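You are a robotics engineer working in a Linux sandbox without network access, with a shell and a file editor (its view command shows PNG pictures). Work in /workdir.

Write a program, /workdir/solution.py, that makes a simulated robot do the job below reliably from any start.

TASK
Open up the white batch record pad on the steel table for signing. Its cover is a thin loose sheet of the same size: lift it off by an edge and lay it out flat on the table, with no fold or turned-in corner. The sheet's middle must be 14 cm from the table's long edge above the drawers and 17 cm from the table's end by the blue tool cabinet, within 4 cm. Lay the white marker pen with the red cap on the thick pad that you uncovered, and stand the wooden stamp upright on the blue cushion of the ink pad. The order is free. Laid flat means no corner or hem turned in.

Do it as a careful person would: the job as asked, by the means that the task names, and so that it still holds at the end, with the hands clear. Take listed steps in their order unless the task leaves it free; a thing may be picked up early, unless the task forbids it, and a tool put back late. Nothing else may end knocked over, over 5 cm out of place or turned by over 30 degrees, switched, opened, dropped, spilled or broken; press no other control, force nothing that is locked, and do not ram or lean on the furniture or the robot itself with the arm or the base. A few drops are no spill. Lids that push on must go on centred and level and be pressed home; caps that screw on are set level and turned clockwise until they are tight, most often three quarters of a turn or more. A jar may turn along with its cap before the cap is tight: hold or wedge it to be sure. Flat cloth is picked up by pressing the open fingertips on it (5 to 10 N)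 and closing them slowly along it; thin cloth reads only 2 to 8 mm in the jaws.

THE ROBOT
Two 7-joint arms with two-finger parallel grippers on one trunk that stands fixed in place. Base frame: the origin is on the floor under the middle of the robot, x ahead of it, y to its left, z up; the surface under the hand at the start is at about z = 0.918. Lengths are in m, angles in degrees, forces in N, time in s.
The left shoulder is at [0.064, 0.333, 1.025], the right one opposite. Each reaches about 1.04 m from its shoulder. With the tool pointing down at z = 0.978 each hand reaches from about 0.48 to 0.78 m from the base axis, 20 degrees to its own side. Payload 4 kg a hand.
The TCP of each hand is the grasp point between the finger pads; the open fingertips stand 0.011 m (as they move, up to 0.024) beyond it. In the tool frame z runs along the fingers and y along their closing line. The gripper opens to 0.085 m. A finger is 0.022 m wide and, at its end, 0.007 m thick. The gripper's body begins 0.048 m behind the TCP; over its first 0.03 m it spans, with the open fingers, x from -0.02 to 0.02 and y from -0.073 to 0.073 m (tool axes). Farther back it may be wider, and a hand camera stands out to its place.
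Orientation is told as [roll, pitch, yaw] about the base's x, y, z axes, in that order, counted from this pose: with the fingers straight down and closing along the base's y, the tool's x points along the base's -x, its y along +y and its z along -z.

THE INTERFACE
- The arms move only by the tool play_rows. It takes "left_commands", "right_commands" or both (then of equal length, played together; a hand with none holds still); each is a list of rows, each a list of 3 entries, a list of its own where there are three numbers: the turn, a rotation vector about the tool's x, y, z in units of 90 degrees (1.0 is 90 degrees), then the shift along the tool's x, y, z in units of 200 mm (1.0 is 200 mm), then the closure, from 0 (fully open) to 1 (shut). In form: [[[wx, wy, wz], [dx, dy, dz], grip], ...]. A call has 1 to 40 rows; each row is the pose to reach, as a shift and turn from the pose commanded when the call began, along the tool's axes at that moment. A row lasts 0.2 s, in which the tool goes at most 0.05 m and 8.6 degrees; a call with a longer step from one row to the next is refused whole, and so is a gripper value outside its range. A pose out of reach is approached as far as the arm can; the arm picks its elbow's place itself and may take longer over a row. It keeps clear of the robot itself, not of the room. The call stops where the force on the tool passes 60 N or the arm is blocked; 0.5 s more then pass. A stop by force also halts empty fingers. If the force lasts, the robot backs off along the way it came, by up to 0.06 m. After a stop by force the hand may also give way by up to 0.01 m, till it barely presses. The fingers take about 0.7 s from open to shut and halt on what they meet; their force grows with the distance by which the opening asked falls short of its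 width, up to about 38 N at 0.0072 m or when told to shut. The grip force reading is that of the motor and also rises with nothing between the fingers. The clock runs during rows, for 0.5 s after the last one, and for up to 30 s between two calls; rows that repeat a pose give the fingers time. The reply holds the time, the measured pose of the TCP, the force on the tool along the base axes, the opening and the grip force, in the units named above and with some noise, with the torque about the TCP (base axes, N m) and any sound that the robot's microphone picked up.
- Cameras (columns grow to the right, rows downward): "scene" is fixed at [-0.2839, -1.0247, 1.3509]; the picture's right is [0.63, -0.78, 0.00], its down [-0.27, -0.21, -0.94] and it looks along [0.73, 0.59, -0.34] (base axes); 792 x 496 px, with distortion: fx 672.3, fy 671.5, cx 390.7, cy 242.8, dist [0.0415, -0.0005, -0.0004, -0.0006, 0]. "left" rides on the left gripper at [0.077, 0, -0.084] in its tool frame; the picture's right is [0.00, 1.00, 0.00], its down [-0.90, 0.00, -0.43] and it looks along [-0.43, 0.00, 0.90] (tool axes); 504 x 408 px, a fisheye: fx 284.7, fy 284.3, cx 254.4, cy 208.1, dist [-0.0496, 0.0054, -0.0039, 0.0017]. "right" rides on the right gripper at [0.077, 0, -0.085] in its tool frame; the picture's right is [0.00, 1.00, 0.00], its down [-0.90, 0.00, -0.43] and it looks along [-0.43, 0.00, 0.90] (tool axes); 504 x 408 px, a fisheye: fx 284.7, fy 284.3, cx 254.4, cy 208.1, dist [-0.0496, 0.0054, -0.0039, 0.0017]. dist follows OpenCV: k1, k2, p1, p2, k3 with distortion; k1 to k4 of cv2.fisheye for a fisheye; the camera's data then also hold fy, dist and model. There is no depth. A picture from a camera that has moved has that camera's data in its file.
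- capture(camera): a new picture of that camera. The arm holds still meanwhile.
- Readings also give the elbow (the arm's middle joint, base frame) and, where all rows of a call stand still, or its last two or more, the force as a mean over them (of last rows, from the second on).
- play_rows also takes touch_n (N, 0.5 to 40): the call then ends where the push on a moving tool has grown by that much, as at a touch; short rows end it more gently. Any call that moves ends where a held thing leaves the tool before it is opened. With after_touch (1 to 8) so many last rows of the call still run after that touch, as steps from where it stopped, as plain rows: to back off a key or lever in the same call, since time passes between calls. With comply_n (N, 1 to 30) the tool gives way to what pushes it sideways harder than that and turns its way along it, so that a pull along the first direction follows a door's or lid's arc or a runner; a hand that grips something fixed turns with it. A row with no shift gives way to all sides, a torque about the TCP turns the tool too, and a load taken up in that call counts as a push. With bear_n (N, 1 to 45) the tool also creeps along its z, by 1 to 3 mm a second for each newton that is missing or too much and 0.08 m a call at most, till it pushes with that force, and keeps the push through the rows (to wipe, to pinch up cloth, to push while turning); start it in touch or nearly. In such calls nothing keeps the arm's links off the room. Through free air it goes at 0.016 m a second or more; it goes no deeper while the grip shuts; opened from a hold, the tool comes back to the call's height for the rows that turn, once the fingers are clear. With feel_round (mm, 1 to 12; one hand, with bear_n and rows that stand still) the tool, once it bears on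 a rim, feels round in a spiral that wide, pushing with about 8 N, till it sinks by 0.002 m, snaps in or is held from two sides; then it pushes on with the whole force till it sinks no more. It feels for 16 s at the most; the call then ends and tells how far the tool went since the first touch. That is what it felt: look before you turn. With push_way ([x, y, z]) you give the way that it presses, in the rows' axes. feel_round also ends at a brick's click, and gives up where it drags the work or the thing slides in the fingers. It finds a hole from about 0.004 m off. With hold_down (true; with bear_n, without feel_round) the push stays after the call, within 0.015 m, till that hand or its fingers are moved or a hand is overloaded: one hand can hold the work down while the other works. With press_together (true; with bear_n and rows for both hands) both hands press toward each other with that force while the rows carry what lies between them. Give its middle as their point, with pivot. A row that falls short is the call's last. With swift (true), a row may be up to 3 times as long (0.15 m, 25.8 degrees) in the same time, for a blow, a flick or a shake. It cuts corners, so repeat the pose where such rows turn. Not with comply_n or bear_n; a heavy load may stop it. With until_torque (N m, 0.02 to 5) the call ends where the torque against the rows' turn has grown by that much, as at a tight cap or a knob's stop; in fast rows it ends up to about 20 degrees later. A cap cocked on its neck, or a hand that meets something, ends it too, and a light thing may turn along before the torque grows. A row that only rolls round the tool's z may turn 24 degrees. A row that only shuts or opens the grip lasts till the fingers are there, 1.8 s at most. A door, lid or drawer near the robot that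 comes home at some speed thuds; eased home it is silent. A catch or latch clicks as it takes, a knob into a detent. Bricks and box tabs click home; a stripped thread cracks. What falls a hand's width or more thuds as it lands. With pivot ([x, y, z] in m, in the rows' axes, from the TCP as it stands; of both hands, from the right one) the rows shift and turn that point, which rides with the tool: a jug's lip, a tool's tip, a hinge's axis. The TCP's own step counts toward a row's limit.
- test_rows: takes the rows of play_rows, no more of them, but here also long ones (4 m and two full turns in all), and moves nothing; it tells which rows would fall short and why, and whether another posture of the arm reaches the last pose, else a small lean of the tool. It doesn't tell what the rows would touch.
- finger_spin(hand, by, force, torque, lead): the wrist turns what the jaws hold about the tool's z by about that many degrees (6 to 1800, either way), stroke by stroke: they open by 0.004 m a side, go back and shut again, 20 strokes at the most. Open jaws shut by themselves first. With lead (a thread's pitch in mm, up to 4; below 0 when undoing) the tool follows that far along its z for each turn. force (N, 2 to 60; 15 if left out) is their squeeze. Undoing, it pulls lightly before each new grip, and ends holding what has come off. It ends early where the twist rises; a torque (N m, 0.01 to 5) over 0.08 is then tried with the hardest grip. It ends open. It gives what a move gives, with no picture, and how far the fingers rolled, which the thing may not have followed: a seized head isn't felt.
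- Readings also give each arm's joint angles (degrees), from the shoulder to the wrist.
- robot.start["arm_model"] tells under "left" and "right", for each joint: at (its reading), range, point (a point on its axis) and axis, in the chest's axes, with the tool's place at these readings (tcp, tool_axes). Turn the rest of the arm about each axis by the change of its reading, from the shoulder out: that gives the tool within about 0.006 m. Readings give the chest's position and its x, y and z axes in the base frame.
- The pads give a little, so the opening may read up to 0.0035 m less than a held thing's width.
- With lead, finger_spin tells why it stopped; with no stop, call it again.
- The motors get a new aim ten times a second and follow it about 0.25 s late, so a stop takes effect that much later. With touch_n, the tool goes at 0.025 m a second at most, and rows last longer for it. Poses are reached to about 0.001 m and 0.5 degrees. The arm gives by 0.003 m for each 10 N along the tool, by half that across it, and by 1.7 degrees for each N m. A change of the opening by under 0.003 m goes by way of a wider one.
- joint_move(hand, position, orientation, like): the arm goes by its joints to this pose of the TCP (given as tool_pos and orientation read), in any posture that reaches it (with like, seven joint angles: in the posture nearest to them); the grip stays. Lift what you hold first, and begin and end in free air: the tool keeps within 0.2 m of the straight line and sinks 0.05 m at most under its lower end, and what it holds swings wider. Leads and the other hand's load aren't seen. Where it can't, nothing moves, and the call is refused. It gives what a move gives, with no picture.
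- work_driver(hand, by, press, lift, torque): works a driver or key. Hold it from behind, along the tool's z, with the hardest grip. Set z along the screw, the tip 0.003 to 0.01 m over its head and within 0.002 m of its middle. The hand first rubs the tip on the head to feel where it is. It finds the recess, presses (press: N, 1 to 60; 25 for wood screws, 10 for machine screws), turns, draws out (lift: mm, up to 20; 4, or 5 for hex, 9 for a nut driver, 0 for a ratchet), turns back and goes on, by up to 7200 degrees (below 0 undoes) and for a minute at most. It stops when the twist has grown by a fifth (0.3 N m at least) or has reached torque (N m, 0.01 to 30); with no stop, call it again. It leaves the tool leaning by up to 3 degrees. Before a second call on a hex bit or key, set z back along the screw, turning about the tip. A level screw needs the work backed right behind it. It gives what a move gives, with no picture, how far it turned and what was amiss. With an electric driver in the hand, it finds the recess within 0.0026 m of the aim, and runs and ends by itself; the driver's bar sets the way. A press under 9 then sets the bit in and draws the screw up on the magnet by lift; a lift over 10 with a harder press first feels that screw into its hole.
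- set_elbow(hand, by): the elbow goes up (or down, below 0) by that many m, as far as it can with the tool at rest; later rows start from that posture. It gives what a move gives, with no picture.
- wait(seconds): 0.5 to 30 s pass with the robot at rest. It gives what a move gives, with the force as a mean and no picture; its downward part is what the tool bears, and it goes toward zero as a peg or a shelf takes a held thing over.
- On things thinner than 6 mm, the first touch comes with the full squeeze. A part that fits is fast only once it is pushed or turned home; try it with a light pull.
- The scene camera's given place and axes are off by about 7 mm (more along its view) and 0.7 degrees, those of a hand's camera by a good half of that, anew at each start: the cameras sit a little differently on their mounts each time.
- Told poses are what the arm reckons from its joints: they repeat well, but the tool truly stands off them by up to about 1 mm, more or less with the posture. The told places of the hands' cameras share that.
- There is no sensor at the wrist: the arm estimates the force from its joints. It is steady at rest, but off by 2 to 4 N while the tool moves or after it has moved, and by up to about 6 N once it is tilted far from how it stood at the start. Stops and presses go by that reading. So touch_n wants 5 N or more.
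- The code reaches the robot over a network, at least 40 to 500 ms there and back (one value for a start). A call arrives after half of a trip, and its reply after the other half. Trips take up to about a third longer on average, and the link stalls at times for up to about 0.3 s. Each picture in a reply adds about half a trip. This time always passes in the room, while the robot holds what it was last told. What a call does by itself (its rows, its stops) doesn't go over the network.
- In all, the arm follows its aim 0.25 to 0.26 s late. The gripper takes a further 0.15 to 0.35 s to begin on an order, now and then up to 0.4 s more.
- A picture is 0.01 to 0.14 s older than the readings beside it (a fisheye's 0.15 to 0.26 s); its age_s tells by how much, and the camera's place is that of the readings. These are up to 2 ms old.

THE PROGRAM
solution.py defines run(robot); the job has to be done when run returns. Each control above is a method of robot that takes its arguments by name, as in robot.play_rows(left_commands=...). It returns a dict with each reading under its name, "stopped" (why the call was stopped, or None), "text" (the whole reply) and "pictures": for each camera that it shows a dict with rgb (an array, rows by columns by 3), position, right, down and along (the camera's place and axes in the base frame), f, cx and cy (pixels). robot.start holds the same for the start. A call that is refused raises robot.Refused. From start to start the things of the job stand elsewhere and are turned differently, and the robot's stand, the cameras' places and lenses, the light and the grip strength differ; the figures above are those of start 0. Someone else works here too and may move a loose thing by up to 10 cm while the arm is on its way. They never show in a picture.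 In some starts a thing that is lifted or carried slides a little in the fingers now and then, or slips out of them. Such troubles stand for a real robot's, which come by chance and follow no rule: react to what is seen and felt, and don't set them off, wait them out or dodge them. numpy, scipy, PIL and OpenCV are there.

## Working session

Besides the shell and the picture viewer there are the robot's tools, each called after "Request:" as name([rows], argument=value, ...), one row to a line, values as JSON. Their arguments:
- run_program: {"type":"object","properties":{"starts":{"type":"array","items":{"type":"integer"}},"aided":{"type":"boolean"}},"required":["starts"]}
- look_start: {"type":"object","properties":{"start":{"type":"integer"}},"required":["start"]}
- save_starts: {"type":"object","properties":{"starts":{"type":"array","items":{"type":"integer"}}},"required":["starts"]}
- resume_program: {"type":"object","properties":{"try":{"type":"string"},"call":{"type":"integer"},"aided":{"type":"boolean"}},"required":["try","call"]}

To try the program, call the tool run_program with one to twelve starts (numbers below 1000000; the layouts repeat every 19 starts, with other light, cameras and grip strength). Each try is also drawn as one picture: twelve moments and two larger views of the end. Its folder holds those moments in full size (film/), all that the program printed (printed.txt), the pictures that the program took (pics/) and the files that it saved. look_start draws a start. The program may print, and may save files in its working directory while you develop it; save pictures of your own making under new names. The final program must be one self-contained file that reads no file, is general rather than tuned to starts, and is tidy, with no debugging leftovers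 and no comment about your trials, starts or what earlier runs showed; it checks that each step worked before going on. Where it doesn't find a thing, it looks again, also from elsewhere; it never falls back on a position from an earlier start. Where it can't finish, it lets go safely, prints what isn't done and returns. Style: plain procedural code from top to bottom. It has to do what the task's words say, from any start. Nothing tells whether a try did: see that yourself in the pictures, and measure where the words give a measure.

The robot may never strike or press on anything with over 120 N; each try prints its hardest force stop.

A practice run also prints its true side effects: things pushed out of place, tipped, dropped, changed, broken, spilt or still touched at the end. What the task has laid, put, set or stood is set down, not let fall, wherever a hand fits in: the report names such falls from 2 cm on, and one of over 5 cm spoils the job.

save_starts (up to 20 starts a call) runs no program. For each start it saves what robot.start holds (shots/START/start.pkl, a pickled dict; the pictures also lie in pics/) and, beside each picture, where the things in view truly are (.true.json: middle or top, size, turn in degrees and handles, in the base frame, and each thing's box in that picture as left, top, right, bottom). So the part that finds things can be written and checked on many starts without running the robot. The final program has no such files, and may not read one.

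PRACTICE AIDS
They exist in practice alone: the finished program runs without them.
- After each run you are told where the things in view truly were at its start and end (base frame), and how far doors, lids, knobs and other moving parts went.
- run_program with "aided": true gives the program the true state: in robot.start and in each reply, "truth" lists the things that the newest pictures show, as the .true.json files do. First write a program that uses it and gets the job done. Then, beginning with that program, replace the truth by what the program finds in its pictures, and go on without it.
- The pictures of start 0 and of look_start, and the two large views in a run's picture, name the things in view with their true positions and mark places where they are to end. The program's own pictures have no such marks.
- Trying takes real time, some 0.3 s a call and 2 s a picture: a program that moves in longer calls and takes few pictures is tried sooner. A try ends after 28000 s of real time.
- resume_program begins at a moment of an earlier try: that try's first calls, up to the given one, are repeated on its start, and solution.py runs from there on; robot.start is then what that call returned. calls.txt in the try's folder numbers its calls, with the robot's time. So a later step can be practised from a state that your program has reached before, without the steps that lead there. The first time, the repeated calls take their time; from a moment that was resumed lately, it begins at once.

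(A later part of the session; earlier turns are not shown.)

View /workdir/runs/056_start312/film.png

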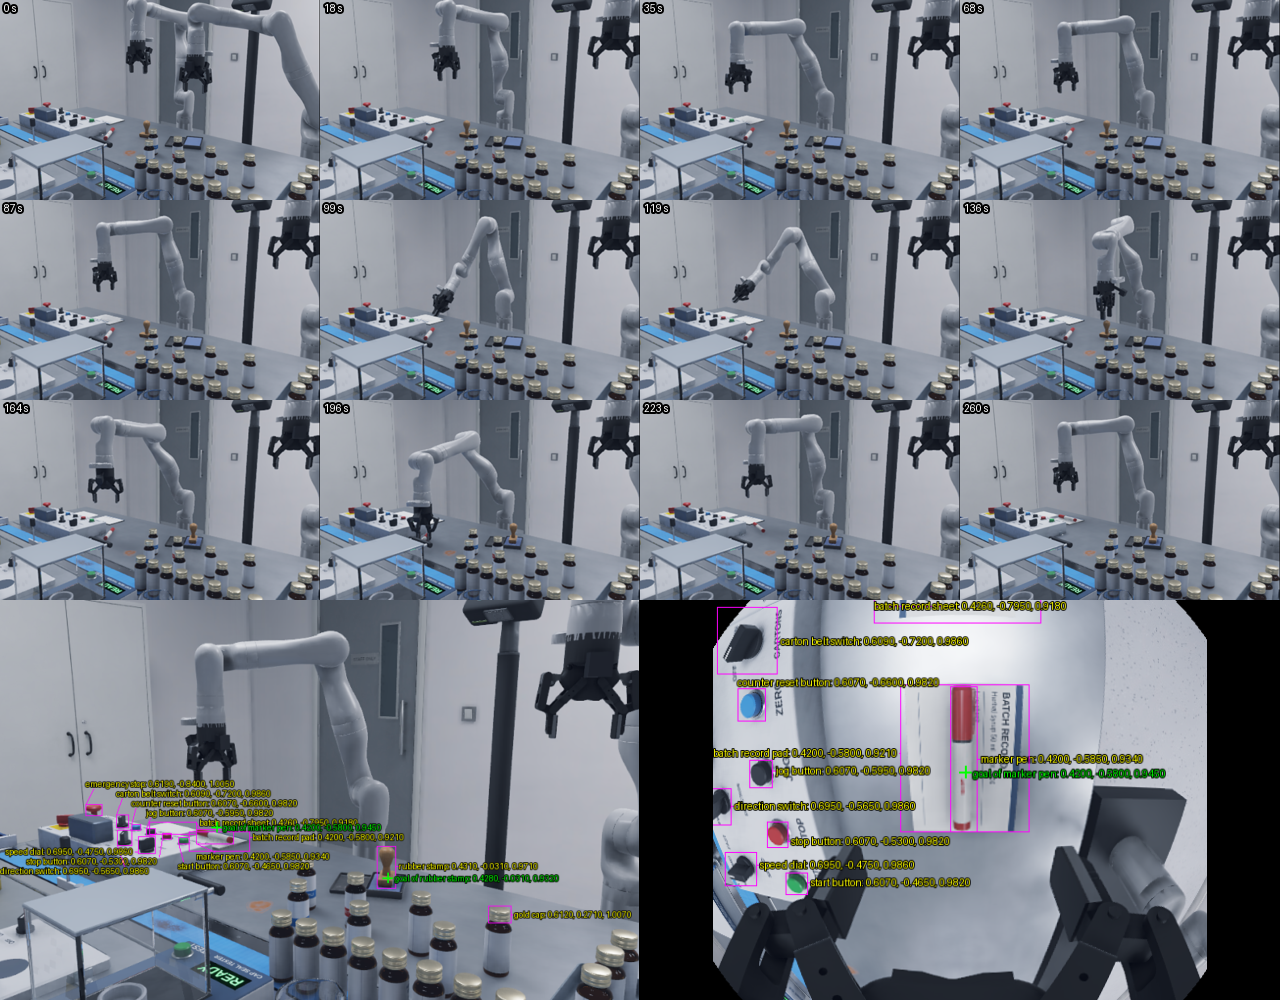

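```bash
cd /workdir && cmp solution.py dev/final_055.py && echo identical && python3 -m py_compile solution.py && echo compiles && wc -l solution.py && grep -nE "open\(|truth|pickle|imread|imwrite|np\.load|np\.save" solution.py; echo "grep rc $?"
```

```text
identical
compiles
885 solution.py
grep rc 1
```

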